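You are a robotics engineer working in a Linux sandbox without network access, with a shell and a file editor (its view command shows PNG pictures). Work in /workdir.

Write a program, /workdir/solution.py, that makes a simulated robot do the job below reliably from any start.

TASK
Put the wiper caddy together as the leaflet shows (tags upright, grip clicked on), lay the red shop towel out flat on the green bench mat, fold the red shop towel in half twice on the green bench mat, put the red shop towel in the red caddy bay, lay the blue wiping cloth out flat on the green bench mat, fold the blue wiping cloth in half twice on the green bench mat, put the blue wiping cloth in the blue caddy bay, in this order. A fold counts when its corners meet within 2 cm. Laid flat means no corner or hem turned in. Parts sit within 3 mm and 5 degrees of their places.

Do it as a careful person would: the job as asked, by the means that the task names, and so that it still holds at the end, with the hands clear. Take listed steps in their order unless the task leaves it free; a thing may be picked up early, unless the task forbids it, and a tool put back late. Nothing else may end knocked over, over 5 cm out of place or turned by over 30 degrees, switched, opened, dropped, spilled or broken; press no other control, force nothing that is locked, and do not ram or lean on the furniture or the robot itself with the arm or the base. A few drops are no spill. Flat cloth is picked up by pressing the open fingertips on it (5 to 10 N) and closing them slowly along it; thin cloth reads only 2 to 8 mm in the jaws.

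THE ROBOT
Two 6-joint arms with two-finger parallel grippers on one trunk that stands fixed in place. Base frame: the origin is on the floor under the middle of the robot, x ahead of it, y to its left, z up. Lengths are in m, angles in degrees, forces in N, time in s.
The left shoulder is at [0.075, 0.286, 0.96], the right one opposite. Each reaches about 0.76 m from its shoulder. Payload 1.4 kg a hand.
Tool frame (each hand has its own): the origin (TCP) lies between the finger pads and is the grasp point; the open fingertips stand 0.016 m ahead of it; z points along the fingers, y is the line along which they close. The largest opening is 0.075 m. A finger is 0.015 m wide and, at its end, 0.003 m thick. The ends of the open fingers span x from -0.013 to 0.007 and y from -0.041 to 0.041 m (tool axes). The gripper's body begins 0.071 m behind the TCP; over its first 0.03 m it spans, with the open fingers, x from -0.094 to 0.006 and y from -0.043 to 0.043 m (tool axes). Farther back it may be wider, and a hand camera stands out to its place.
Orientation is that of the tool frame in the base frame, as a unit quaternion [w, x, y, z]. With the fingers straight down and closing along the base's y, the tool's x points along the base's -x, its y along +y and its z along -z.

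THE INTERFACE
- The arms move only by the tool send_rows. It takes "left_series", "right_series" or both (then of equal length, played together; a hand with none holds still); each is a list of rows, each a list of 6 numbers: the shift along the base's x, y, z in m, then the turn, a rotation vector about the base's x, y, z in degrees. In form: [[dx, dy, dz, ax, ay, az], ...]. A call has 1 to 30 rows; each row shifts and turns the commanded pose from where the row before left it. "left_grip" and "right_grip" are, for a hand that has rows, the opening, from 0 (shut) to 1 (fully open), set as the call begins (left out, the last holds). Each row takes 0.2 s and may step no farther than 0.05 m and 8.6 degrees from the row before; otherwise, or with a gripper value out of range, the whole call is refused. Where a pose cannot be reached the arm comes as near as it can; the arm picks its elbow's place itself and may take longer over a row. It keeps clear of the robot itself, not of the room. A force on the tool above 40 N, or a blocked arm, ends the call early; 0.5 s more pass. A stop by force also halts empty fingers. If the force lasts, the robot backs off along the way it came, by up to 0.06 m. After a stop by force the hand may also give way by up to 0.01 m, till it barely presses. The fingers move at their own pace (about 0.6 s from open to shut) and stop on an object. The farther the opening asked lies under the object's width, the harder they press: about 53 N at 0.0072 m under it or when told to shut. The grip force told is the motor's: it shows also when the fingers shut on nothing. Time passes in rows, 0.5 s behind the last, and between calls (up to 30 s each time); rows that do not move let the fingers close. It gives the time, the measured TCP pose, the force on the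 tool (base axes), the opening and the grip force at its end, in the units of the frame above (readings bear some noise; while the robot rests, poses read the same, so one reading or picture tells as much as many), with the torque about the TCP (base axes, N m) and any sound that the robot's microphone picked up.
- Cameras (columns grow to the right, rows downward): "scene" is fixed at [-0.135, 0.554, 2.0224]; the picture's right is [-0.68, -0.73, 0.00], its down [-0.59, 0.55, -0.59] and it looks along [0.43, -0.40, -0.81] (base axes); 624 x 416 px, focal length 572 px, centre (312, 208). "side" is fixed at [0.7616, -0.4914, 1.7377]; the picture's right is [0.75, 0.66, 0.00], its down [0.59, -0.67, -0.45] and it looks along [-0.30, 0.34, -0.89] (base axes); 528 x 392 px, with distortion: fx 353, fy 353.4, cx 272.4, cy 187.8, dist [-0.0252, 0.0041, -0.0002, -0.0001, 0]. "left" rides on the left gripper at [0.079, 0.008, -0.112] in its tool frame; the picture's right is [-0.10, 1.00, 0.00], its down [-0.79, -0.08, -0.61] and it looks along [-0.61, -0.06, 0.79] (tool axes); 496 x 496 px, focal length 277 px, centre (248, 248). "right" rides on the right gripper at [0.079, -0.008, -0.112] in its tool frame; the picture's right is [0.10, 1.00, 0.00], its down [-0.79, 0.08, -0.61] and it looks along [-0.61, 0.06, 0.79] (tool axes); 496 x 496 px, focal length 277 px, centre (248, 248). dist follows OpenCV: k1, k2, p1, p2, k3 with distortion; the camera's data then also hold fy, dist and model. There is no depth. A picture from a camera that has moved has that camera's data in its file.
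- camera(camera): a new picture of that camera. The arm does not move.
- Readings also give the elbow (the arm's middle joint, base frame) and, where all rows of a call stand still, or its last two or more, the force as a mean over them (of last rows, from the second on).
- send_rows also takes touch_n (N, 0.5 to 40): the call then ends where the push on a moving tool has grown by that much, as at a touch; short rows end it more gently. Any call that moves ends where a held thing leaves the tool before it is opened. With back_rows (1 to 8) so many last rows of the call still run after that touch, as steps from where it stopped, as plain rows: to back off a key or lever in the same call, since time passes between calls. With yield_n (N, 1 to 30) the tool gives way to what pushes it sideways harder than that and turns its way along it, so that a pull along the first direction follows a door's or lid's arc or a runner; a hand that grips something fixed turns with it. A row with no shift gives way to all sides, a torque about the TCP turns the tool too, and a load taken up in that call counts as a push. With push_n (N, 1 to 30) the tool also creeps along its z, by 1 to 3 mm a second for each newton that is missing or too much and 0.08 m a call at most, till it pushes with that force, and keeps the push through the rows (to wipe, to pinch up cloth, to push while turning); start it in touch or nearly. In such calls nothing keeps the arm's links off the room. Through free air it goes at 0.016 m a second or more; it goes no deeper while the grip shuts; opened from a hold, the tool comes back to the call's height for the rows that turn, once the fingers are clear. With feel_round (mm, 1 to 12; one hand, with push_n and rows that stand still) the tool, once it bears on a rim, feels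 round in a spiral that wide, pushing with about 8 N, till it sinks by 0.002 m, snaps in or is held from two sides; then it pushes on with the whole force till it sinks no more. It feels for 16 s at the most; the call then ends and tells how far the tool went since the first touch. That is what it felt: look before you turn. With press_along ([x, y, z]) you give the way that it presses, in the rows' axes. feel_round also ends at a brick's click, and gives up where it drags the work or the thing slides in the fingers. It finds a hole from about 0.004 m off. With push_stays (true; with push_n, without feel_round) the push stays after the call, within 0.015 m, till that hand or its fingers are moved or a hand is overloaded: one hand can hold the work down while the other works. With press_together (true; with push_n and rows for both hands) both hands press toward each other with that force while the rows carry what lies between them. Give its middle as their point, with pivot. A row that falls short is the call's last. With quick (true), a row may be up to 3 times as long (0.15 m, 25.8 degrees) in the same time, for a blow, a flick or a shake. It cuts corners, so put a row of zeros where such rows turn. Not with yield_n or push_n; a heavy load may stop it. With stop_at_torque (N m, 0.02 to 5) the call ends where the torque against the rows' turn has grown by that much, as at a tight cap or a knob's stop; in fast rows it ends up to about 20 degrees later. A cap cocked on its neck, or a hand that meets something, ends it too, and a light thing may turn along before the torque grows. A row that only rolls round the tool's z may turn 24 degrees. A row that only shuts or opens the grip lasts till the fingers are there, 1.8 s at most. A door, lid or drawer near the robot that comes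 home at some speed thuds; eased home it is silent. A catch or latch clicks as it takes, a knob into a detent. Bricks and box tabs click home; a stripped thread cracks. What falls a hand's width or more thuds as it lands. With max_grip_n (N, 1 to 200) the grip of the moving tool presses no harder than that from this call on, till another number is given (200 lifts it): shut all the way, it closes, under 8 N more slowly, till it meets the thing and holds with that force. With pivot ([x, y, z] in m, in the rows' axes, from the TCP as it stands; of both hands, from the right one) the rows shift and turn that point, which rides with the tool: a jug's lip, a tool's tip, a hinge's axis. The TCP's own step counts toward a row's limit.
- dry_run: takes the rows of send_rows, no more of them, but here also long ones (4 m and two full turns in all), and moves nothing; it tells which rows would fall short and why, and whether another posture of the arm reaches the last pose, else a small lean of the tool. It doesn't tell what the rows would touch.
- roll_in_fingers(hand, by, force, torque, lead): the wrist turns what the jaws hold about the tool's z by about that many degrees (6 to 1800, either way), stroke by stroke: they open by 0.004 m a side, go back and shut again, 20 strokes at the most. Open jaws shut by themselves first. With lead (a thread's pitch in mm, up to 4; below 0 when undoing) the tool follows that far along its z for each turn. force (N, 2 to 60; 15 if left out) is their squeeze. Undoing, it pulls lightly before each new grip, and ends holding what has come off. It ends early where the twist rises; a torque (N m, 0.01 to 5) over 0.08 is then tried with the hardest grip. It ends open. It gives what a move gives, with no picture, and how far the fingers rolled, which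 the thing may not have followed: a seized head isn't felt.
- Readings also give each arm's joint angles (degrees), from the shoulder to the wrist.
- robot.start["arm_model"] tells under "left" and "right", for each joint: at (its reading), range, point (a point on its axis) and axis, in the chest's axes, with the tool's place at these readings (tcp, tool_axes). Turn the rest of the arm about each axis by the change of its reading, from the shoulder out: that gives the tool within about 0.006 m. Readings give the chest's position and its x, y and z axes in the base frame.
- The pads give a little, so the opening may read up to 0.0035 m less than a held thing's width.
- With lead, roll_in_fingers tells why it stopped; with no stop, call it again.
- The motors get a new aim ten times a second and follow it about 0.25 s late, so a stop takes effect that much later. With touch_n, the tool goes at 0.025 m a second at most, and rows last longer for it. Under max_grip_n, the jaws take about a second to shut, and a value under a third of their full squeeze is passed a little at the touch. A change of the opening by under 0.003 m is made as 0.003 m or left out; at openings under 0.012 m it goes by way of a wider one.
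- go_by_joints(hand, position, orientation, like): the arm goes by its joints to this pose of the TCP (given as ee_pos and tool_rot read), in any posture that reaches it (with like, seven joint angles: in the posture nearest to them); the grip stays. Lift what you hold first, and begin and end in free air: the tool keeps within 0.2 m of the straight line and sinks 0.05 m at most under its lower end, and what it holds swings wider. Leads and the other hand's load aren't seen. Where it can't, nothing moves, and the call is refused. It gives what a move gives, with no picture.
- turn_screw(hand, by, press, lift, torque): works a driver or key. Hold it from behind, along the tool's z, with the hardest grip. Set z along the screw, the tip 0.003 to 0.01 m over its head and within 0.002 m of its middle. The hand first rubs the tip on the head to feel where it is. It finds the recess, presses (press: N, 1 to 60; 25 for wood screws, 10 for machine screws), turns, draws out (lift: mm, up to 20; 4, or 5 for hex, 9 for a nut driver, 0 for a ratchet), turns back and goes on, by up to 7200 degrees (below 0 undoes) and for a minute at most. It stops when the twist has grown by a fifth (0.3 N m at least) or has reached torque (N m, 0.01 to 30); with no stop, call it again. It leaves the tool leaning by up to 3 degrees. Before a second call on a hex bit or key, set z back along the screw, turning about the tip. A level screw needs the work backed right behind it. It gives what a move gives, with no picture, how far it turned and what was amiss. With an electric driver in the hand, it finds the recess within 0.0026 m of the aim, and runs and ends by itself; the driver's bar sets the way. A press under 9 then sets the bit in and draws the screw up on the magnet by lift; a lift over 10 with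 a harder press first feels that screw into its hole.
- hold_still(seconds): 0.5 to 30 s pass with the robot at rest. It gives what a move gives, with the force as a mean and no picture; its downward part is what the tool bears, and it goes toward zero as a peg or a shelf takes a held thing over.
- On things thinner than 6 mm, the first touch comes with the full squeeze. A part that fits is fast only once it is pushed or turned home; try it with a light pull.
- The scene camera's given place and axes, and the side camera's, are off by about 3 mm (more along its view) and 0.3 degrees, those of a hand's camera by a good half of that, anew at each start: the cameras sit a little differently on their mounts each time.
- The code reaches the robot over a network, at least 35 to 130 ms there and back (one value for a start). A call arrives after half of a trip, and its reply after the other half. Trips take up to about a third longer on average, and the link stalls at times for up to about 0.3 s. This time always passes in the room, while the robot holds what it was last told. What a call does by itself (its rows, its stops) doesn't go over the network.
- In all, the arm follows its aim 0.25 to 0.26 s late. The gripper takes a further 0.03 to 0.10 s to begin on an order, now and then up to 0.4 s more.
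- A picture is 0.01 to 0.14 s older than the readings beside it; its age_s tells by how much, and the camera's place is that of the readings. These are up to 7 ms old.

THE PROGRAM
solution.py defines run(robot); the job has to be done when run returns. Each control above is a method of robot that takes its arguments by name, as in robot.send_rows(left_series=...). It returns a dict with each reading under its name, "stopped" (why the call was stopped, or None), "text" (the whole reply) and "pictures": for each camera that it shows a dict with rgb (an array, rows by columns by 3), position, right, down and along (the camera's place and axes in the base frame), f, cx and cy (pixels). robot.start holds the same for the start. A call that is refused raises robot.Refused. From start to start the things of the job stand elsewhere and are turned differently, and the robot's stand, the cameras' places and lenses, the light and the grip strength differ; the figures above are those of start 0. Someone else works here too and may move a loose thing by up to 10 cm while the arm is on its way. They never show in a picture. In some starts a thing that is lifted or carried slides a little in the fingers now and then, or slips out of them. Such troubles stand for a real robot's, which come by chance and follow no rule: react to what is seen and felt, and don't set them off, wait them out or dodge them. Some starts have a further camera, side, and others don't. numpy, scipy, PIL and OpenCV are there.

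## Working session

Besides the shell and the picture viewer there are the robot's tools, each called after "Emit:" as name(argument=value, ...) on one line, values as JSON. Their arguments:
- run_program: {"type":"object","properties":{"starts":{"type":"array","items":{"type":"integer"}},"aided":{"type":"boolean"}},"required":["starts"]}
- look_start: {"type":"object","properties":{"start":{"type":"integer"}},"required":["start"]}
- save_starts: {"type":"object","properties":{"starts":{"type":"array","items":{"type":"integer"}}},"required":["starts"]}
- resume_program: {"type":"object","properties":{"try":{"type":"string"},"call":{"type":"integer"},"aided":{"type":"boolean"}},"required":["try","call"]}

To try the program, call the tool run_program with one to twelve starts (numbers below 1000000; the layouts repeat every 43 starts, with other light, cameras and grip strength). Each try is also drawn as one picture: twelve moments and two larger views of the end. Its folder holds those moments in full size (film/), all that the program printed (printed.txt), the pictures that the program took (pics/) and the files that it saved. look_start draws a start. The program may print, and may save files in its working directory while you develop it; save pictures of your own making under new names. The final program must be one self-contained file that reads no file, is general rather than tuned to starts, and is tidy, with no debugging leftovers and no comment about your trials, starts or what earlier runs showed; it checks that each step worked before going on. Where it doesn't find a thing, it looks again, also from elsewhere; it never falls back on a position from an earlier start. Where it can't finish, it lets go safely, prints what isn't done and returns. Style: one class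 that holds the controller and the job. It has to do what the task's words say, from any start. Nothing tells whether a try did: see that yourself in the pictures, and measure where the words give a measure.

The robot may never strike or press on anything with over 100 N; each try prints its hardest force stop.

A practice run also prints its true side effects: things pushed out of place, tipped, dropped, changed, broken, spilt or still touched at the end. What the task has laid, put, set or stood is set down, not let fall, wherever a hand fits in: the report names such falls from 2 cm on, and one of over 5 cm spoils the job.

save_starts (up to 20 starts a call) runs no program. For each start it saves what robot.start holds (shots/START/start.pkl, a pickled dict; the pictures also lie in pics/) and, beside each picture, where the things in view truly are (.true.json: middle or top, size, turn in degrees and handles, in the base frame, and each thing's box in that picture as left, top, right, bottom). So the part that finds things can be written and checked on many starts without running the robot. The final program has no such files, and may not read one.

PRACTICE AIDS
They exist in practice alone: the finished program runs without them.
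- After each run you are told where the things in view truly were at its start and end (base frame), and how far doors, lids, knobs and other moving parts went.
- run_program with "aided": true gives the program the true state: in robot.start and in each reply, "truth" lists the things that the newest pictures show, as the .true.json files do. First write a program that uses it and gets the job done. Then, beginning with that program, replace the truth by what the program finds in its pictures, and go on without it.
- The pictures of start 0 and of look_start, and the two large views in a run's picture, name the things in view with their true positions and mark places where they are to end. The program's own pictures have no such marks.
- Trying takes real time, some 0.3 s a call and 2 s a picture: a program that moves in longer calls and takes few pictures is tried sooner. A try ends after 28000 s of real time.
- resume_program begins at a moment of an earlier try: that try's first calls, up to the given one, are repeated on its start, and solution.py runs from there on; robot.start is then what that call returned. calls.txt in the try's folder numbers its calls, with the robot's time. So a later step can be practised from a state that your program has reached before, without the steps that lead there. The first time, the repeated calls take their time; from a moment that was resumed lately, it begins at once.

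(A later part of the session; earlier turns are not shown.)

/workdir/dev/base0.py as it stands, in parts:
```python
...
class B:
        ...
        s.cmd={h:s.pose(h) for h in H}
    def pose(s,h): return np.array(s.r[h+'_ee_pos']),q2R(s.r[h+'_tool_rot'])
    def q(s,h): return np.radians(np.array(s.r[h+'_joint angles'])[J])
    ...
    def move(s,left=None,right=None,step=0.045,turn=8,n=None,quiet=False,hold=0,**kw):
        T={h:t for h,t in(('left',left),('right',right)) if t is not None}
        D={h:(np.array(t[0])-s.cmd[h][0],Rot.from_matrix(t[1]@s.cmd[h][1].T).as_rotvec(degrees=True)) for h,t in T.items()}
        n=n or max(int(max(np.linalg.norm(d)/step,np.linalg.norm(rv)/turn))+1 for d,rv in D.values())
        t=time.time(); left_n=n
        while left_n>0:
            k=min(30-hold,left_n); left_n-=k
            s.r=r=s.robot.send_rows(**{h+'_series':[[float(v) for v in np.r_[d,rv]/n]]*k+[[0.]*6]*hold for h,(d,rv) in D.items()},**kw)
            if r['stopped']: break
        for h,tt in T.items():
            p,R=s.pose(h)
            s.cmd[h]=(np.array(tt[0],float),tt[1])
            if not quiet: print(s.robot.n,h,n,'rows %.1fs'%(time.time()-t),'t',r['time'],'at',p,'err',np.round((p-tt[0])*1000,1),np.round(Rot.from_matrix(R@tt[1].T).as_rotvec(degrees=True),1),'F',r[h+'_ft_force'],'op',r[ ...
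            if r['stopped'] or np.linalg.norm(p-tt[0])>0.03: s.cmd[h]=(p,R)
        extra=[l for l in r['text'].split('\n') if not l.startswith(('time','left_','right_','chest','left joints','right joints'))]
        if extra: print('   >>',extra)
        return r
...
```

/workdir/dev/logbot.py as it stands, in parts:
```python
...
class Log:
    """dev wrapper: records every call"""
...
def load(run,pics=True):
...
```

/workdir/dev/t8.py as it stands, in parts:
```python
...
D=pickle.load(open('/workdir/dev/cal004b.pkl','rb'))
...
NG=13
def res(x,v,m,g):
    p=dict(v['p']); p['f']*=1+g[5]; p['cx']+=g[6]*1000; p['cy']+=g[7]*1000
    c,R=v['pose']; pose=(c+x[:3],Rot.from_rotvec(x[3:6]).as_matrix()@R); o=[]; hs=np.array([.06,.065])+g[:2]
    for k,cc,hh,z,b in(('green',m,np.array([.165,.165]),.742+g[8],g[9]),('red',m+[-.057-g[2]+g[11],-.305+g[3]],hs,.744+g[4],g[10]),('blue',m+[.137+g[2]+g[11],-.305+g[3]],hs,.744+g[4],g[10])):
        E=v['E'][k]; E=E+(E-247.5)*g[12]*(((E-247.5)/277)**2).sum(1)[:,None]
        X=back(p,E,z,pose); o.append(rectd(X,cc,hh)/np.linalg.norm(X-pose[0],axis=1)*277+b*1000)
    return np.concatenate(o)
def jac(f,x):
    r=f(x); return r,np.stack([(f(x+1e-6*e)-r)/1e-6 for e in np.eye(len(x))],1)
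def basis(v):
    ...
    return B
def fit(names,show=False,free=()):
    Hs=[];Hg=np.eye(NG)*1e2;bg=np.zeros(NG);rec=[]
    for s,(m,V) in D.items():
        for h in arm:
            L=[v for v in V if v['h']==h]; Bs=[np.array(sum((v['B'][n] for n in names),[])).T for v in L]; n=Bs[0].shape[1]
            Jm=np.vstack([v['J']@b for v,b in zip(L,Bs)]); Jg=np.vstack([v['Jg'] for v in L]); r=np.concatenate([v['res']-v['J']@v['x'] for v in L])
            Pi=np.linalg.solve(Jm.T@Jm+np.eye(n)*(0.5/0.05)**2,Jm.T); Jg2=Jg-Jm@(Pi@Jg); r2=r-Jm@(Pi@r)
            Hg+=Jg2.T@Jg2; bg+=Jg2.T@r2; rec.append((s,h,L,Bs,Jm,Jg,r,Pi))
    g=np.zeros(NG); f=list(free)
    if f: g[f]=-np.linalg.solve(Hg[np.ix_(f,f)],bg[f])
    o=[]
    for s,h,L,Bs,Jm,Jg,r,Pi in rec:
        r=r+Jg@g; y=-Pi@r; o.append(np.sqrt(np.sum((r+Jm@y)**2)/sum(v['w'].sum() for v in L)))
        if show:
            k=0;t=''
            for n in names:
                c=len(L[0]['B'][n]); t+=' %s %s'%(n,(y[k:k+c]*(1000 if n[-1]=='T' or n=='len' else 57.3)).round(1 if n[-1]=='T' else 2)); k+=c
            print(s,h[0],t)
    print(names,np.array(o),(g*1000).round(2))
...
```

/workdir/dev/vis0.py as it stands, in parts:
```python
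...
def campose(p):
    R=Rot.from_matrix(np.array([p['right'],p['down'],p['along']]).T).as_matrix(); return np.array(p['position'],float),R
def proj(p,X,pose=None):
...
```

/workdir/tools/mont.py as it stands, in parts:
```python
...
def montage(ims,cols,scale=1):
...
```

```bash
cd /workdir && python3 - <<'E'
s=open('dev/t8.py').read()
s=s[:s.index('def fit(')]+"""
from scipy.optimize import minimize
from scipy.linalg import block_diag
g0=np.zeros(NG); g0[[2,4,9,10]]=[0.0005,0.001,0,0.0003]
sets=[]
for s,(m,V) in D.items():
    for v in V:
        r,Jm=jac(lambda x:res(x,v,m,g0),v['x']); w=abs(r)<1.0; r=r[w];Jm=Jm[w]
        Hh=Jm.T@Jm+np.eye(6)*1; v['C']=np.linalg.inv(Hh); v['y']=v['x']-v['C']@Jm.T@r; v['B']=basis(v)
        p,R=arm[v['h']].fk(v['q']); c=v['pose'][0]; v['T']=np.eye(6); v['T'][:3,3:]=np.cross(np.eye(3),c-p).T; v['pp']=p; v['RR']=R
    for h in arm: sets.append([v for v in V if v['h']==h])
names=['joint','baseT','baseR','camT','camR','lash1','lash','grav','sin','jointT']
pre=[]
for L in sets:
    Ks=[]
    for n in names:
        B=np.vstack([np.array(v['B'][n]).T for v in L]); Ks.append(B@B.T)
    T=np.vstack([v['T'] for v in L]); Q=np.array([v['q'] for v in L]); P=np.array([v['pp'] for v in L]); RR=np.array([v['RR'].ravel() for v in L])
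    up=lambda a: np.kron(((a[:,None]-a[None])**2).sum(2),np.ones((6,6)))
    pre.append((Ks,T[:,:3]@T[:,:3].T,T[:,3:]@T[:,3:].T,up(P),up(RR)/2,block_diag(*[v['C'] for v in L]),np.concatenate([v['y'] for v in L]),np.kron(np.eye(len(L)),np.ones((6,6)))))
def K(t,e):
    Ks,KT,KR,dp,dr,C,y,I=e; t=np.exp(t); n=len(names)
    k=np.exp(-.5*(dp/t[n]**2+dr/t[n+1]**2))
    return sum(a*a*k_ for a,k_ in zip(t,Ks))+k*(t[n+2]**2*KT+t[n+3]**2*KR)+I*(t[n+4]**2*KT+t[n+5]**2*KR)+C*t[n+6]**2
def nll(t):
    o=0
    for e in pre:
        Lc=np.linalg.cholesky(K(t,e)+1e-12*np.eye(len(e[6]))); o+=np.log(np.diag(Lc)).sum()+.5*(np.linalg.solve(Lc,e[6])**2).sum()
    return o
t0=np.log([.03,.008,.01,.0015,.003,.002,.0005,.01,.003,.005,.3,2,.003,.005,.0003,.001,1])
t=minimize(nll,t0,method='L-BFGS-B',bounds=[(a-5,a+3) for a in t0],options=dict(maxiter=40)).x
print(nll(t0),nll(t)); print(dict(zip(names+['lp','lr','gT','gR','wT','wR','px'],np.exp(t).round(5).tolist())))
for ntr in (3,6,10,17):
  E=[]
  for e,L in zip(pre,sets):
    Kk=K(t,e)
    for i in range(len(L)):
        tr=np.concatenate([np.arange(6)+6*((i+1+j)%len(L)) for j in range(ntr)]); te=np.arange(6)+6*i
        d=e[6][te]-Kk[np.ix_(te,tr)]@np.linalg.solve(Kk[np.ix_(tr,tr)],e[6][tr]); E.append(np.linalg.solve(L[i]['T'],d))
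  E=np.array(E); print(ntr,np.median(abs(E),0)*1.48*[1000,1000,1000,57,57,57])
"""
open('dev/t9.py','w').write(s)
E
time OMP_NUM_THREADS=1 python3 dev/t9.py
cat > dev/t10.py <<'E'
import sys; sys.path.insert(0,'/workdir/dev'); sys.path.insert(0,'/workdir/tools')
from vis0 import *; from kin import *; from mont import montage
np.set_printoptions(precision=4,suppress=True,linewidth=220)
ims=[]
for h in('left','right'):
    A=[];M=[]
    for s in range(32):
        d=pickle.load(open(f'/workdir/shots/{s}/start.pkl','rb')); p=d['pictures'][h]; A.append(p['rgb'].astype(np.float32))
        R=np.array(d['arm_model'][h]['tool_axes']).T; c,Rc=campose(p); M.append(np.r_[R.T@(c-d[h+'_ee_pos']),(R.T@Rc).T.ravel()])
    print(h,np.mean(M,0),np.std(M,0))
    ims.append(cv2.resize(np.mean(A,0)[190:310,110:390,::-1].astype(np.uint8),None,fx=6,fy=6,interpolation=cv2.INTER_CUBIC))
cv2.imwrite('/workdir/v/a.png',montage(ims,1))
E
python3 dev/t10.py
```

```text
-5021.961572358548 -5172.580425790822
{'joint': 0.02762, 'baseT': 0.00653, 'baseR': 0.01187, 'camT': 0.00144, 'camR': 0.00231, 'lash1': 0.00232, 'lash': 0.00045, 'grav': 0.01212, 'sin': 0.00292, 'jointT': 8e-05, 'lp': 0.17176, 'lr': 2.85612, 'gT': 0.00069, 'gR': 4e-05, 'wT': 0.0004, 'wR': 0.00141, 'px': 0.36709}
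3 [1.49 1.28 0.81 0.17 0.17 0.15]
6 [0.86 0.69 0.54 0.12 0.14 0.1 ]
10 [0.8  0.62 0.47 0.08 0.13 0.09]
17 [0.57 0.54 0.41 0.07 0.1  0.08]
left [ 0.079   0.0077 -0.1115 -0.0982  0.9952 -0.0001 -0.7871 -0.0777 -0.612  -0.609  -0.06    0.7909] [0.0003 0.0004 0.0002 0.0011 0.0001 0.0009 0.0005 0.0009 0.0006 0.0006 0.001  0.0005]
right [ 0.079  -0.0077 -0.1111  0.0968  0.9953 -0.0002 -0.7871  0.0764 -0.6121 -0.6092  0.0594  0.7908] [0.0003 0.0003 0.0003 0.0011 0.0001 0.0009 0.0004 0.0009 0.0006 0.0006 0.0011 0.0004]
real	0m5.690s
user	0m5.423s
sys	0m0.132s
```

View /workdir/v/a.png

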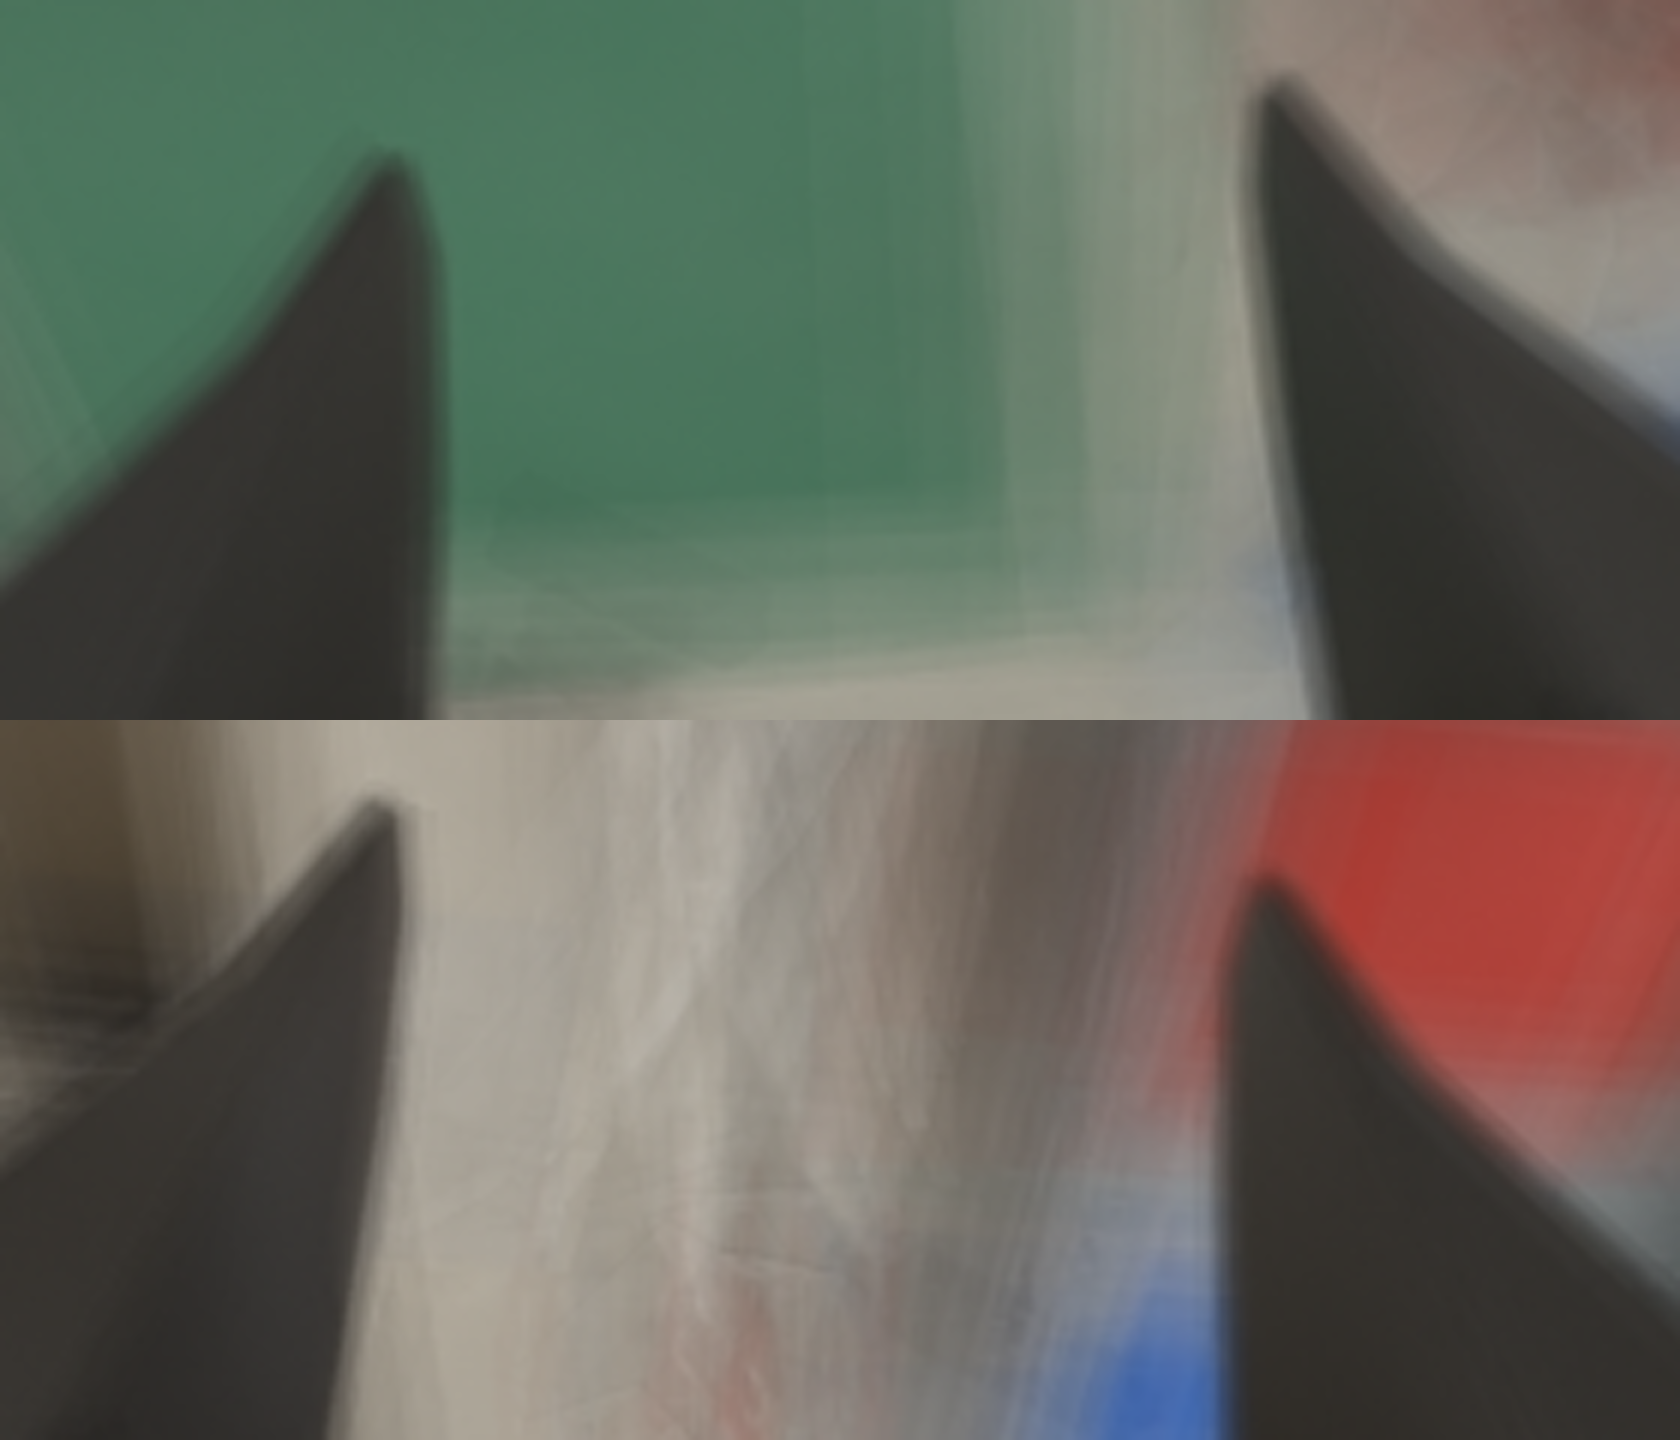

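```bash
cd /workdir && mkdir -p src && cat > src/10_head.py <<'E'
"""Assemble the wiper caddy, then spread, fold and stow the two cloths.

Places are in metres in the bench frame: its origin is on the bench top under
the middle of the green mat, x runs away from the robot, y to its left, z up.
A pose is a pair (position, rotation matrix).
"""
import itertools

import cv2
import numpy as np
from scipy.optimize import least_squares, minimize
from scipy.spatial.transform import Rotation

HANDS = ('left', 'right')
SIDE = {'left': 1, 'right': -1}
OTHER = {'left': 'right', 'right': 'left'}
X, Y, Z = np.eye(3)

# The robot.
FINGERS_DOWN = np.diag([-1.0, 1.0, -1.0])
ARM_FOOT = np.array([0.06, 0.3, 0.96])
SHOULDER_OFFSET, UPPER_ARM, WRIST_LINK = 0.02, 0.264, 0.074
FOREARM = np.array([0.245, 0.0, 0.06])
WRIST_TO_TCP = np.array([0.044, 0.0, 0.1663])
TOOL_IN_WRIST = np.array([[0.0, 0.0, 1.0], [0.0, 1.0, 0.0], [-1.0, 0.0, 0.0]])
JOINT_RANGE = np.radians([[-148, 173], [-88, 118], [20, 175], [-88, 88], [2, 178], [-118, 118]])
FULL_OPENING = 0.075
FINGERTIP = 0.016
# Spread of the terms that make up an arm's pose error, as error_terms() orders them.
ERROR_SPREAD = np.r_[[0.03] * 6, [0.01] * 3, [0.012] * 2, [0.0025] * 3, 0.0023, [0.0005] * 5,
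                     [0.012] * 3, [0.003] * 12, [0.0005] * 3]
POSE_NOISE = np.r_[[0.0007] * 3, [0.0015] * 3]

# The bench, the mat and the caddy.
BENCH_HEIGHT = 0.74
MAT_HALF, MAT_TOP = 0.165, 0.002
PATCH_HALF, PATCH_TOP = np.array([0.06, 0.065]), 0.005
BAY_X = {'red': -0.0972, 'blue': 0.0972}
CADDY_HALF, CADDY_TOP = np.array([0.193, 0.1]), 0.05


# ---------------------------------------------------------------- geometry

def unit(vector):
    vector = np.asarray(vector, float)
    return vector / (np.linalg.norm(vector, axis=-1, keepdims=True) + 1e-12)


def length(vector):
    return np.linalg.norm(vector, axis=-1)


def turn(axis, degrees):
    return Rotation.from_rotvec(np.radians(degrees) * unit(axis)).as_matrix()


def from_rotvec(vector):
    return Rotation.from_rotvec(vector).as_matrix()


def to_rotvec(rotation):
    return Rotation.from_matrix(rotation).as_rotvec()


def heading(vector):
    return np.degrees(np.arctan2(vector[1], vector[0]))


def toward(degrees):
    return np.array([np.cos(np.radians(degrees)), np.sin(np.radians(degrees)), 0.0])


def wrap(degrees, period=360):
    return (degrees + period / 2) % period - period / 2


def at_height(point, z):
    return np.array([point[0], point[1], z])


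def shifted(pose, shift):
    return pose[0] + shift, pose[1]


def compose(outer, inner):
    return outer[0] + outer[1] @ inner[0], outer[1] @ inner[1]


def inverse(pose):
    return -pose[1].T @ pose[0], pose[1].T


def carried(pose, points):
    """Points given in the frame of the pose, in the outer frame."""
    return np.asarray(points, float) @ pose[1].T + pose[0]


def nudged(pose, twist, about=None):
    """The pose shifted by twist[:3] and turned by twist[3:] about a point (its origin if left out)."""
    about = pose[0] if about is None else about
    rotation = from_rotvec(twist[3:6])
    return about + twist[:3] + rotation @ (pose[0] - about), rotation @ pose[1]


def hand_rotation(yaw, lean=0.0, lean_heading=None):
    """Fingers down and turned by yaw, then with their tips swung out toward lean_heading."""
    lean_heading = yaw if lean_heading is None else lean_heading
    return turn(toward(lean_heading - 90), lean) @ turn(Z, yaw) @ FINGERS_DOWN


def swing_and_yaw(rotation):
    """Split a hand's rotation into the swing from straight down (a rotation vector) and the yaw."""
    swing = unit(np.cross(-Z, rotation[:, 2])) * np.arccos(np.clip(-rotation[2, 2], -1, 1))
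    return swing, heading(-(from_rotvec(-swing) @ rotation)[:, 0])


def jacobian(function, x):
    value = function(x)
    return value, np.stack([(function(x + 1e-6 * e) - value) / 1e-6 for e in np.eye(len(x))], 1)


# ---------------------------------------------------------------- the arms, in the robot's base frame

def arm_joints(hand, pose):
    """The joint angles for a tool pose, and the least room to a limit (below 0: out of reach)."""
    side = SIDE[hand]
    wrist = pose[0] - pose[1] @ WRIST_TO_TCP - ARM_FOOT * [1, side, 1]
    azimuth = np.arctan2(wrist[1], wrist[0])
    c, s = np.cos(azimuth), np.sin(azimuth)
    m = np.array([[c, s, 0], [-s, c, 0], [0, 0, 1]]) @ pose[1] @ TOOL_IN_WRIST.T
    pitch, sway, roll = np.arctan2(-m[2, 0], m[0, 0]), np.arcsin(np.clip(m[1, 0], -1, 1)), np.arctan2(-m[1, 2], m[1, 1])
    out = np.hypot(wrist[0], wrist[1]) - SHOULDER_OFFSET - WRIST_LINK * np.cos(pitch)
    up = wrist[2] + WRIST_LINK * np.sin(pitch)
    forearm = length(FOREARM)
    stretch = (out ** 2 + up ** 2 - UPPER_ARM ** 2 - forearm ** 2) / (2 * UPPER_ARM * forearm)
    bend = np.arccos(np.clip(stretch, -1, 1))
    shoulder = np.arctan2(out, up) - np.arctan2(forearm * np.sin(bend), UPPER_ARM + forearm * np.cos(bend))
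    elbow = bend + np.arctan2(FOREARM[2], FOREARM[0])
    q = np.array([-side * azimuth, shoulder, elbow, pitch - shoulder - elbow + np.pi / 2,
                  np.pi / 2 + side * sway, -side * roll])
    return q, min((q - JOINT_RANGE[:, 0]).min(), (JOINT_RANGE[:, 1] - q).min(), 1.5 * (1 - stretch))


def arm_axes(hand, q):
    """The direction of each joint's axis, and a point on it."""
    side = SIDE[hand]
    base = from_rotvec(-side * q[0] * Z)
    upper = base @ from_rotvec(q[1] * Y)
    fore = upper @ from_rotvec((q[2] - np.pi / 2) * Y)
    link = fore @ from_rotvec(q[3] * Y)
    wrist = link @ from_rotvec(side * (q[4] - np.pi / 2) * Z)
    points = np.cumsum([ARM_FOOT * [1, side, 1], SHOULDER_OFFSET * base[:, 0], UPPER_ARM * upper[:, 2],
                        fore @ FOREARM, WRIST_LINK * link[:, 0], 0.035 * wrist[:, 0]], axis=0)
    return np.array([-side * Z, base[:, 1], base[:, 1], base[:, 1], side * link[:, 2], -side * wrist[:, 0]]), points


def error_terms(hand, pose, play):
    """How the true tool moves off its reading (6 x n) with each source of error: joint zeros,
    the arm's mounting, the hand's mounting, backlash, sag under weight and eccentric encoders."""
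    q = arm_joints(hand, pose)[0]
    axes, points = arm_axes(hand, q)
    joints = np.c_[np.cross(axes, pose[0] - points), axes]
    masses = np.array([1.3, 1.0, 0.45, 0.4, 0.7])
    centres = np.r_[(points[1:4] + points[2:5]) / 2, [points[5], points[5] + 0.05 * pose[1][:, 2]]]
    loads = [2 * masses[i - 1:] @ np.cross(centres[i - 1:] - points[i], -Z) @ axes[i] for i in (1, 2, 3)]
    nothing = np.zeros((3, 3))
    return np.vstack([joints, np.eye(3, 6), np.c_[np.cross([X, Y], pose[0] - points[0]), [X, Y]],
                      np.c_[nothing, pose[1].T], joints * play[:, None], joints[1:4] * np.c_[loads],
                      joints * np.sin(q)[:, None], joints * np.cos(q)[:, None], np.c_[pose[1].T, nothing]]).T


# ---------------------------------------------------------------- pictures

def project(view, points, camera=None):
    """The pixels at which a picture shows the points."""
    position, rotation = camera or view['camera']
    local = (np.asarray(points, float) - position) @ rotation
    flat = local[..., :2] / np.maximum(local[..., 2:], 1e-3)
    square = np.minimum((flat ** 2).sum(-1, keepdims=True), 2)
    return flat * (1 + square * (view['lens'][0] + square * view['lens'][1])) * view['focus'] + view['centre']


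def rays(view, pixels, camera=None):
    bent = (np.asarray(pixels, float) - view['centre']) / view['focus']
    flat = bent
    for _ in range(3 if view['lens'].any() else 0):
        square = (flat ** 2).sum(-1, keepdims=True)
        flat = bent / (1 + square * (view['lens'][0] + square * view['lens'][1]))
    return unit(np.concatenate([flat, np.ones(flat.shape[:-1] + (1,))], -1) @ (camera or view['camera'])[1].T)


def on_plane(view, pixels, z, camera=None):
    """The points at height z that a picture shows at the pixels."""
    position = (camera or view['camera'])[0]
    direction = rays(view, pixels, camera)
    return position + direction * ((z - position[2]) / np.minimum(direction[..., 2], -1e-3))[..., None]


def sample(image, pixels, outside=0):
    """The image's values between pixels."""
    pixels = np.asarray(pixels, np.float32)
    count = pixels.size // 2
    grid = np.resize(pixels, (count // 1024 + 1, 1024, 2))
    values = cv2.remap(image, grid, None, cv2.INTER_LINEAR, borderMode=cv2.BORDER_CONSTANT, borderValue=[outside] * 3)
    return values.reshape((-1,) + image.shape[2:])[:count].reshape(pixels.shape[:-1] + image.shape[2:])


def disc(radius):
    return cv2.getStructuringElement(cv2.MORPH_ELLIPSE, (2 * radius + 1, 2 * radius + 1))


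def colour_masks(rgb):
    r, g, b = np.moveaxis(cv2.GaussianBlur(rgb.astype(np.float32), (0, 0), 0.8) + 4, 2, 0)
    masks = {'green': (g > 1.18 * r) & (g > 1.07 * b),
             'red': (r > 1.3 * g) & (r > 1.3 * b) & (r - g > 2.2 * (g - b)),
             'blue': (b > 1.42 * r) & (b > 1.17 * g)}
    return {name: mask.astype(np.uint8) for name, mask in masks.items()}


def outline_points(view, mask, spacing=3):
    """Points on a mask's outline, exact to a part of a pixel, where a light grey lies beyond it."""
    mask = cv2.morphologyEx(mask, cv2.MORPH_OPEN, disc(1))
    lines = [c[::spacing, 0] for c in cv2.findContours(mask, cv2.RETR_LIST, cv2.CHAIN_APPROX_NONE)[0] if len(c) > 30]
    points = np.vstack(lines + [np.zeros((0, 2))])
    points = points[((points > 5) & (points < np.array(mask.shape[::-1]) - 6)).all(1)]
    if not len(points):
        return points
    soft = cv2.GaussianBlur(mask.astype(np.float32), (0, 0), 2)
    normals = -unit(sample(np.dstack([cv2.Sobel(soft, -1, 1, 0), cv2.Sobel(soft, -1, 0, 1)]), points))
    sideways = normals[:, None, ::-1] * [1, -1]
    for _ in range(3):
        across = points[:, None] + np.linspace(-3.5, 3.5, 15)[:, None] * normals[:, None]
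        profile = sum(sample(view['image'], across + k * sideways) for k in (-1, 0, 1)) / 3
        beyond = profile[:, -2:].mean(1)
        contrast = profile[:, :2].mean(1) - beyond
        inside = ((profile - beyond[:, None]) * contrast[:, None]).sum(2) / (length(contrast)[:, None] ** 2 + 1e-6)
        offset = inside[:, 2:-2].sum(1) / 2 - 2.75
        points = points + np.clip(offset, -2, 2)[:, None] * normals
    grey = (beyond.min(1) > 70) & (beyond.max(1) < 1.3 * beyond.min(1))
    return points[grey & (abs(offset) < 0.6) & (length(contrast) > 30)]


def rectangle_misfit(view, pixels, camera, place, half):
    """How far (in pixels) outline points lie off the edge of a level rectangle."""
    points = on_plane(view, pixels, place[0][2], camera)
    off = (abs(carried(inverse(place), points)[:, :2]) - half).max(1)
    return off / length(points - camera[0]) * view['focus'][0]


def robust_fit(misfit, covariance, scales):
    """Gauss-Newton fit from a prior that shuts out ever more of the strays; gives the
    solution, the information that the picture holds about it, and the misfit left."""
    prior = np.linalg.inv(covariance)
    x = np.zeros(len(prior))
    for scale in scales:
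        off, slope = jacobian(misfit, x)
        weighted = slope.T / (1 + (off / scale) ** 2) ** 2 / scale ** 2
        information = weighted @ slope
        x = x - np.linalg.solve(information + prior, weighted @ off + prior @ x)
    return x, information, misfit(x)


def level_grid(low, high, step, z):
    xs, ys = np.arange(low[0], high[0], step), np.arange(low[1], high[1], step)
    return np.stack(np.broadcast_arrays(xs[:, None], ys[None, :], z), -1)

E
cat > src/20_core.py <<'E'

class CaddyJob:
    """The controller for both arms, and the job that it does with them."""

    def __init__(self, robot):
        self.robot = robot
        self.reading = robot.start
        self.bench = (BENCH_HEIGHT * Z, np.eye(3))
        self.caddy = None
        self.command = {hand: self.read_pose(hand) for hand in HANDS}
        self.joints = {hand: arm_joints(hand, self.command[hand])[0] for hand in HANDS}
        self.play = {hand: np.zeros(6) for hand in HANDS}
        self.error = {hand: np.zeros(len(ERROR_SPREAD)) for hand in HANDS}
        self.doubt = {hand: np.diag(ERROR_SPREAD ** 2) for hand in HANDS}
        self.mount_shift = {hand: np.zeros(3) for hand in HANDS}
        self.mount = {hand: compose(inverse(self.read_pose(hand)), self.given_camera(robot.start['pictures'][hand]))
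                      for hand in HANDS}
        self.fixed = {name: None for name in robot.start['pictures'] if name not in HANDS}

    # ------------------------------------------------------------ where the hands are

    def read_pose(self, hand):
        """The tool's pose in the base frame as the motors tell it."""
        w, x, y, z = self.reading[hand + '_tool_rot']
        return np.array(self.reading[hand + '_ee_pos'], float), Rotation.from_quat([x, y, z, w]).as_matrix()

    def to_bench(self, hand, pose):
        """Where the tool truly is when the motors read this pose."""
        error = error_terms(hand, pose, self.play[hand]) @ self.error[hand]
        return compose(inverse(self.bench), nudged(pose, error))

    def to_motors(self, hand, pose, rounds=2):
        """What the motors read when the tool truly has this pose."""
        read = true = compose(self.bench, pose)
        for _ in range(rounds):
            read = nudged(true, -error_terms(hand, read, self.play[hand]) @ self.error[hand])
        return read

    def pose(self, hand):
        return self.to_bench(hand, self.read_pose(hand))

    def aim(self, hand):
        return self.to_bench(hand, self.command[hand])

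    def opening(self, hand):
        return self.reading[hand + '_opening']

    def shoulder(self, hand):
        return carried(inverse(self.bench), ARM_FOOT * [1, SIDE[hand], 1])

    def bearing(self, hand, point):
        return heading(point - self.shoulder(hand))

    def room(self, hand, pose):
        """The least room, in degrees, that a joint has left at this pose."""
        return np.degrees(arm_joints(hand, self.to_motors(hand, pose, 1))[1])

    def within_reach(self, hand, pose, room=2.0):
        """The pose, leaning toward or away from the shoulder as little as the arm needs."""
        offset = to_rotvec(self.to_motors(hand, pose, 1)[1] @ compose(self.bench, pose)[1].T)
        position = self.to_motors(hand, pose, 1)[0]
        axis = toward(self.bearing(hand, pose[0] - pose[1] @ WRIST_TO_TCP) - 90)
        best = None
        for lean in sorted(range(-40, 91, 2), key=abs):
            rotation = turn(axis, lean) @ pose[1]
            left = np.degrees(arm_joints(hand, (position, from_rotvec(offset) @ self.bench[1] @ rotation))[1])
            if left >= room:
                return pose[0], rotation
            if best is None or left > best[0] + 0.5:
                best = left, rotation
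        return pose[0], best[1]

    def reach_down(self, hand, point, yaw=None, room=4.0):
        """The most upright pose at a point; the yaw follows the arm unless it is given."""
        point = np.asarray(point, float)
        yaw = self.bearing(hand, point) if yaw is None else yaw
        return self.within_reach(hand, (point, hand_rotation(yaw)), room)

    # ------------------------------------------------------------ moving

    def send(self, paths, openings=None, **options):
        """Run the hands through poses given as the motors read them; tells whether they got through."""
        count = len(next(iter(paths.values())))
        calls = -(-count // 30)
        for part in np.array_split(np.arange(count), calls):
            arguments = dict(options)
            for hand, path in paths.items():
                poses = [self.command[hand]] + [path[i] for i in part]
                arguments[hand + '_series'] = [np.r_[b[0] - a[0], np.degrees(to_rotvec(b[1] @ a[1].T))].tolist()
                                               for a, b in zip(poses, poses[1:])]
                self.command[hand] = poses[-1]
            for hand, width in (openings or {}).items():
                arguments[hand + '_grip'] = float(np.clip(width / FULL_OPENING, 0, 1))
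            self.note(self.robot.send_rows(**arguments))
            astray = any(length(self.read_pose(hand)[0] - self.command[hand][0]) > 0.03
                         or length(to_rotvec(self.read_pose(hand)[1] @ self.command[hand][1].T)) > 0.1 for hand in paths)
            if self.reading['stopped'] or astray:
                for hand in paths:
                    self.command[hand] = self.read_pose(hand)
                return False
        return True

    def note(self, reading):
        """Take in a reading, and follow on which side of its backlash each joint lies."""
        self.reading = reading
        for hand in HANDS:
            q = arm_joints(hand, self.read_pose(hand))[0]
            self.play[hand] = np.clip(self.play[hand] + (q - self.joints[hand]) / 0.004, -1, 1)
            self.joints[hand] = q

    def wrist_state(self, hand, pose):
        """Swing and yaw of a pose, the yaw counted so that the wrist never has to pass its stop."""
        swing, yaw = swing_and_yaw(pose[1])
        middle = self.bearing(hand, pose[0] - pose[1] @ WRIST_TO_TCP)
        return np.r_[np.degrees(swing), middle + wrap(yaw - middle)]

    def move(self, goals, speed=0.2, spin=38.0, openings=None, rest=0, **options):
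        """Move each hand in straight lines to its pose, or through its list of poses."""
        routes = {hand: [self.aim(hand)] + (goal if isinstance(goal, list) else [goal]) for hand, goal in goals.items()}
        paths = {hand: [] for hand in routes}
        for leg in range(len(next(iter(routes.values()))) - 1):
            ends = {hand: [np.r_[pose[0], self.wrist_state(hand, pose)] for pose in route[leg:leg + 2]]
                    for hand, route in routes.items()}
            seconds = max(max(length(b[:3] - a[:3]) / speed, length(b[3:] - a[3:]) / spin) for a, b in ends.values())
            rows = int(seconds / 0.2 + 0.98) or 1
            for hand, (a, b) in ends.items():
                for state in np.linspace(a, b, rows + 1)[1:]:
                    pose = state[:3], from_rotvec(np.radians(state[3:6])) @ hand_rotation(state[6])
                    paths[hand].append(self.to_motors(hand, self.within_reach(hand, pose, 1.0)))
        paths = self.subdivided(paths, 3 if options.get('quick') else 1)
        return self.send({hand: path + path[-1:] * rest for hand, path in paths.items()}, openings, **options)

    def subdivided(self, paths, allowance):
        """The paths with further rows put in wherever a step is too long for one."""
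        last = {hand: self.command[hand] for hand in paths}
        finer = {hand: [] for hand in paths}
        for poses in zip(*paths.values()):
            steps = {hand: np.r_[pose[0] - last[hand][0], to_rotvec(pose[1] @ last[hand][1].T)]
                     for hand, pose in zip(paths, poses)}
            rows = 1 + int(max(max(length(s[:3]) / 0.049, length(s[3:]) / 0.148) for s in steps.values()) / allowance)
            for hand, step in steps.items():
                finer[hand] += [nudged(last[hand], step * (row + 1) / rows) for row in range(rows)]
                last[hand] = finer[hand][-1]
        return finer

    def shift(self, hands, shift, **options):
        return self.move({hand: shifted(self.aim(hand), shift) for hand in hands}, **options)

    def set_fingers(self, openings, rows=1, **options):
        return self.send({hand: [self.command[hand]] * rows for hand in openings}, openings, **options)

    def park_pose(self, hand):
        return self.reach_down(hand, at_height(self.shoulder(hand) + 0.24 * toward(35 * SIDE[hand]), 0.25))

    def park(self, *hands):
        self.move({hand: self.park_pose(hand) for hand in hands})

    # ------------------------------------------------------------ seeing

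    @staticmethod
    def given_camera(picture):
        axes = np.array([picture['right'], picture['down'], picture['along']], float).T
        return np.array(picture['position'], float), Rotation.from_matrix(axes).as_matrix()

    def make_view(self, name, picture):
        """A picture with its colour masks and the best known place of its camera."""
        lens = picture.get('dist')
        view = {'name': name, 'image': picture['rgb'].astype(np.float32), **colour_masks(picture['rgb']),
                'focus': np.array([picture['f'], picture.get('fy', picture['f'])], float),
                'centre': np.array([picture['cx'], picture['cy']], float) - 0.5,
                'lens': np.zeros(2) if lens is None else np.array(lens[:2], float)}
        if name in HANDS:
            view['tool'] = self.to_bench(name, compose(self.given_camera(picture), inverse(self.mount[name])))
            view['camera'] = compose(view['tool'], shifted(self.mount[name], self.mount_shift[name]))
        else:
            view['camera'] = self.fixed[name] or compose(inverse(self.bench), self.given_camera(picture))
        return view

    def picture(self, name):
        return self.make_view(name, self.robot.camera(camera=name)['pictures'][name])

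    def look(self, hand):
        """A picture from a hand, placed by the mat and the caddy in it; the arm's error is learnt from that."""
        view = self.picture(hand)
        terms = error_terms(hand, self.read_pose(hand), self.play[hand])
        terms = np.kron(np.eye(2), self.bench[1].T) @ terms
        covariance = terms @ self.doubt[hand] @ terms.T + np.diag(POSE_NOISE ** 2)
        twist, information = self.register(view, view['tool'][0], covariance)
        view['tool'] = nudged(view['tool'], twist)
        spread = self.doubt[hand] @ terms.T
        self.error[hand] = self.error[hand] + spread @ np.linalg.solve(covariance, twist)
        gain = np.linalg.solve(np.eye(6) + information @ covariance, information)
        self.doubt[hand] = self.doubt[hand] - spread @ ((gain + gain.T) / 2) @ spread.T
        return view

    def register(self, view, about, covariance):
        """Fit the camera's place, and the caddy's, to the edges of the mat and the bays' coloured floors."""
        edges = {colour: outline_points(view, view[colour]) for colour in ('green', 'red', 'blue')}

        def misfit(x):
            camera = nudged(view['camera'], x[:6], about)
            off = [rectangle_misfit(view, edges['green'], camera, (MAT_TOP * Z, np.eye(3)), MAT_HALF)]
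            for colour in BAY_X if self.caddy else ():
                caddy = nudged(self.caddy, np.array([x[6], x[7], 0, 0, 0, x[8]]))
                patch = compose(caddy, (np.array([BAY_X[colour], 0, PATCH_TOP]), np.eye(3)))
                off.append(rectangle_misfit(view, edges[colour], camera, patch, PATCH_HALF) + 0.2)
            return np.concatenate(off)

        joint = np.diag(np.r_[np.zeros(6), 0.002, 0.002, 0.01] ** 2)
        joint[:6, :6] = covariance
        widest = max(4.0, 1.5 * view['focus'][0] * np.sqrt(np.diag(covariance)[3:].max()))
        scales = np.r_[np.geomspace(widest, 0.7, int(4 * np.log(widest / 0.7))), 0.7]
        x, information, off = robust_fit(misfit, joint, scales)
        view['support'] = int((abs(off) < 1).sum())
        if view['support'] < 40:
            return np.zeros(6), np.zeros((6, 6))
        view['camera'] = nudged(view['camera'], x[:6], about)
        if self.caddy:
            self.caddy = nudged(self.caddy, np.array([x[6], x[7], 0, 0, 0, x[8]]))
        loose = information[6:, 6:] + np.linalg.inv(joint[6:, 6:])
        return x[:6], information[:6, :6] - information[:6, 6:] @ np.linalg.solve(loose, information[6:, :6])

    @staticmethod
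    def match_rectangles(views, rectangles, low, high, yaws):
        """The level pose that best lays coloured rectangles (colour, x of the middle, half size)
        over what the views show, and the share of them that is seen."""
        step = 0.006
        grid = level_grid(low, high, step, PATCH_TOP)
        seen = {colour: np.max([sample(view[colour], project(view, grid)) for view in views], 0).astype(np.float32)
                for colour, _, _ in rectangles}
        around = level_grid([-0.27, -0.27], [0.271, 0.271], step, 0.0)
        best = None
        for yaw in yaws:
            score = 0
            for colour, middle, half in rectangles:
                off = (abs((around @ turn(Z, yaw))[..., :2] - [middle, 0]) - half).max(-1)
                kernel = (off < 0) - 0.5 * ((off >= 0) & (off < 0.025))
                score = score + cv2.filter2D(seen[colour], -1, kernel / (off < 0).sum(), borderType=cv2.BORDER_CONSTANT)
            if best is None or score.max() > best[0]:
                best = score.max(), at_height(grid.reshape(-1, 3)[score.argmax()], 0.0), turn(Z, yaw)
        return best[1:], best[0] / len(rectangles)

    def find_mat(self):
        """Set the bench frame on the green mat."""
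        views = [self.picture(name) for name in self.fixed]
        for attempt in range(4):
            mat, share = self.match_rectangles(views, [('green', 0.0, MAT_HALF)], (0.0, -0.9), (1.0, 0.9), range(-42, 43, 3))
            if share > 0.75:
                break
            hand = HANDS[attempt % 2]
            self.move({hand: self.reach_down(hand, [0.35, 0.1 * SIDE[hand] * (attempt // 2 * 2 + 1), 0.36])})
            views.append(self.picture(hand))
            self.park(hand)
        else:
            raise RuntimeError('the green mat is not to be seen')
        edges = [outline_points(view, view['green'], 2) for view in views]

        def place(x):
            return nudged(mat, np.array([x[0], x[1], 0, 0, 0, x[2]]))

        def misfit(x):
            return np.concatenate([rectangle_misfit(view, pixels, view['camera'], shifted(place(x), MAT_TOP * Z), MAT_HALF)
                                   for view, pixels in zip(views, edges)])

        self.bench = compose(self.bench, place(robust_fit(misfit, np.diag([0.02, 0.02, 0.05]) ** 2, [8, 6, 4, 4])[0]))

    def find_caddy(self, views):
        bays = [(colour, x, PATCH_HALF) for colour, x in BAY_X.items()]
        caddy, share = self.match_rectangles(views, bays, (-0.35, -0.7), (0.45, 0.7), range(-180, 180, 4))
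        if share > 0.6:
            self.caddy = caddy
        return share > 0.6

    def view_pose(self, hand, target, distance, yaw=None, slant=8.0):
        """A pose from which the hand's camera sees the target clear of the fingers, slant degrees off plumb."""
        target = np.asarray(target, float)
        yaw = self.bearing(hand, target) if yaw is None else yaw
        sight = turn(Y, -14) @ Z
        for lean in np.arange(slant - 14, 70, 3):
            rotation = hand_rotation(yaw, slant - 14)
            rotation = turn(toward(self.bearing(hand, target) - 90), lean - slant + 14) @ rotation
            pose = target - rotation @ (distance * sight + self.mount[hand][0]), rotation
            if self.room(hand, pose) > 3:
                break
        return pose

    def calibrate(self):
        """Find the mat and the caddy, and learn each arm's and each camera's error from pictures of them."""
        self.park(*HANDS)
        self.find_mat()
        for hand in HANDS:
            ahead = self.bearing(hand, np.zeros(3))
            for target, distance, yaw, slant in (((0, 0, 0), 0.46, 0, 14), ((0.02, 0, 0), 0.36, 55, 14),
                                                 ((-0.03, 0, 0), 0.34, -55, 14), ((0, 0.12 * SIDE[hand], 0), 0.36, 0, 35)):
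                self.move({hand: self.view_pose(hand, target, distance, ahead + yaw, slant)})
                view = self.look(hand)
            if hand == 'left':
                self.park(hand)
        views = [self.picture(name) for name in self.fixed]
        self.move({'right': self.view_pose('right', (0.02, -0.25, 0), 0.46, 0, 14)})
        self.find_caddy([self.look('right')])
        self.look('right')
        self.park('right')
        for name in self.fixed:
            view = self.picture(name)
            caddy = self.caddy
            self.register(view, view['camera'][0], np.diag([0.012] * 3 + [0.008] * 3) ** 2)
            self.fixed[name], self.caddy = view['camera'], caddy

E
cat > dev/devtail.py <<'E'

# ======================= development harness (not part of the final program)
import sys, pickle, time, os, traceback, builtins
sys.path.insert(0, '/workdir/dev')
from logbot import Log
np.set_printoptions(precision=4, suppress=True, linewidth=200)
cv2.setNumThreads(1)
def say(*a):
    with open('dev.txt', 'a') as f: builtins.print(*a, file=f)
class Dev(CaddyJob):
    def __init__(self, robot):
        super().__init__(Log(robot)); self.t0 = time.time(); os.makedirs('st', exist_ok=True)
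    def state(self): return {k: v for k, v in self.__dict__.items() if k not in ('robot', 'reading', 't0')}
    def mark(self, name=''):
        pickle.dump(self.state(), open('st/%04d.pkl' % self.robot.n, 'wb')); say('### MARK', name, 'call', self.robot.n, 'real %.0f' % (time.time() - self.t0), 'sim', self.reading.get('time'))
    def restore(self, run, call):
        self.__dict__.update(pickle.load(open('/workdir/runs/%s/st/%04d.pkl' % (run, call), 'rb'))); self.robot.n = call
    def send(self, paths, openings=None, **options):
        t = time.time(); goal = {h: p[-1] for h, p in paths.items()}; ok = super().send(paths, openings, **options); r = self.reading
        who = [f.name for f in traceback.extract_stack()[:-1] if f.name not in ('send', 'move', 'shift', 'set_fingers')][-1]
        say(self.robot.n, who, '%dr %.0fs t=%.0f' % (len(next(iter(paths.values()))), time.time() - t, r['time']), *['| %s %s e%s F%s op %.1f/%.0f' % (h[0], (self.pose(h)[0] * 1000).round(1).tolist(), ((self.read_pose(h)[0] - goal[h][0]) * 1000).round(1).tolist(), r[h + '_ft_force'], r[h + '_opening'] * 1000, r[h + '_grip_force']) for h in paths], options or '', '' if ok else 'STOP %s' % r['stopped'])
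        extra = [l for l in r['text'].split('\n') if not l.startswith(('time', 'left_', 'right_', 'chest', 'left joints', 'right joints'))]
        if extra: say('    >>', extra)
        return ok
    def picture(self, name):
        view = super().picture(name); view['n'] = self.robot.n; self.keep(view); return view
    def keep(self, view):
        with open('views.pkl', 'ab') as f: pickle.dump(dict({k: v for k, v in view.items() if not (isinstance(v, np.ndarray) and v.size > 1000)}, bench=self.bench, caddy=self.caddy, truth=dict(self.robot.truth), hands={h: (self.pose(h), self.opening(h)) for h in HANDS}), f)
    def look(self, hand):
        before = self.pose(hand); view = super().look(hand); self.keep(view)
        say(self.robot.n, 'look', hand, 'support', view['support'], 'innov', ((view['tool'][0] - before[0]) * 1000).round(1), np.degrees(to_rotvec(view['tool'][1] @ before[1].T)).round(2), '' if not self.caddy else 'caddy %s %.2f' % ((self.caddy[0][:2] * 1000).round(1), heading(self.caddy[1][:, 0])))
        return view
    def true(self, name, key='centre'):
        return np.array(self.robot.truth[name][key]) - np.array(self.robot.truth['green bench mat']['top']) + MAT_TOP * Z
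NAME = {'red': 'red shop towel', 'blue': 'blue wiping cloth'}
E
cat > build.sh <<'E'
#!/bin/bash
# usage: build.sh [experiment.py]   (no argument: the final program)
cd /workdir
if [ -n "$1" ]; then cat src/[1-8]*.py dev/devtail.py "$@" > solution.py; else cat src/*.py > solution.py; fi
cat src/[1-8]*.py > dev/lib.py
python3 -m py_compile solution.py
E
chmod +x build.sh; mkdir -p exp; cat > exp/e1.py <<'E'
def run(robot):
    j=Dev(robot); j.calibrate(); j.set_fingers({'left':0.075}); j.mark('cal'); say(j.bench)
    c=j.true(NAME['red']); h='left'
    j.move({h:j.reach_down(h,at_height(c,0.12))}); j.look(h)
    j.move({h:j.reach_down(h,at_height(c,0.04))},openings={h:0.05},speed=0.1); j.look(h)
    j.set_fingers({h:0}); j.look(h)
    j.move({h:[j.reach_down(h,at_height(c,0.36)),j.reach_down(h,[0,0.05,0.38])]})
    j.picture('scene'); j.picture('side'); say(j.true(NAME['red'],'own_corners'))
    j.move({'right':j.within_reach('right',(np.array([-0.05,-0.2,0.2]),hand_rotation(70,65)))}); j.look('right'); say(j.true(NAME['red'],'own_corners'))
    j.park('right')
    j.move({h:[j.reach_down(h,[0,-0.12,0.30]),j.reach_down(h,[0,0.15,0.03])]},speed=0.12)
    j.set_fingers({h:0.06}); j.shift([h],0.1*Z); j.move({h:j.view_pose(h,[0,0,0],0.42,0)}); j.look(h); say(j.true(NAME['red'],'own_corners'))
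    # feel the bench
    j.move({h:j.reach_down(h,[-0.1,0.3,0.04])})
    j.shift([h],-0.04*Z,speed=0.02,touch_n=4); j.set_fingers({h:0.06},rows=3); j.shift([h],0.03*Z); j.shift([h],-0.03*Z,speed=0.05)
    for k in range(4): j.shift([h],-0.004*Z,speed=0.02,rest=2)
    j.shift([h],0.016*Z); j.set_fingers({h:0.06},rows=10,push_n=8); j.set_fingers({h:0.06},rows=3);  j.shift([h],0.03*Z)
    j.send({h:[shifted(j.command[h],np.array([0.03*k,0,0.012*k])) for k in range(1,12)]}); j.shift([h],-0.03*X)
    j.mark('end')
E
./build.sh exp/e1.py
```

```text
(no output)
```

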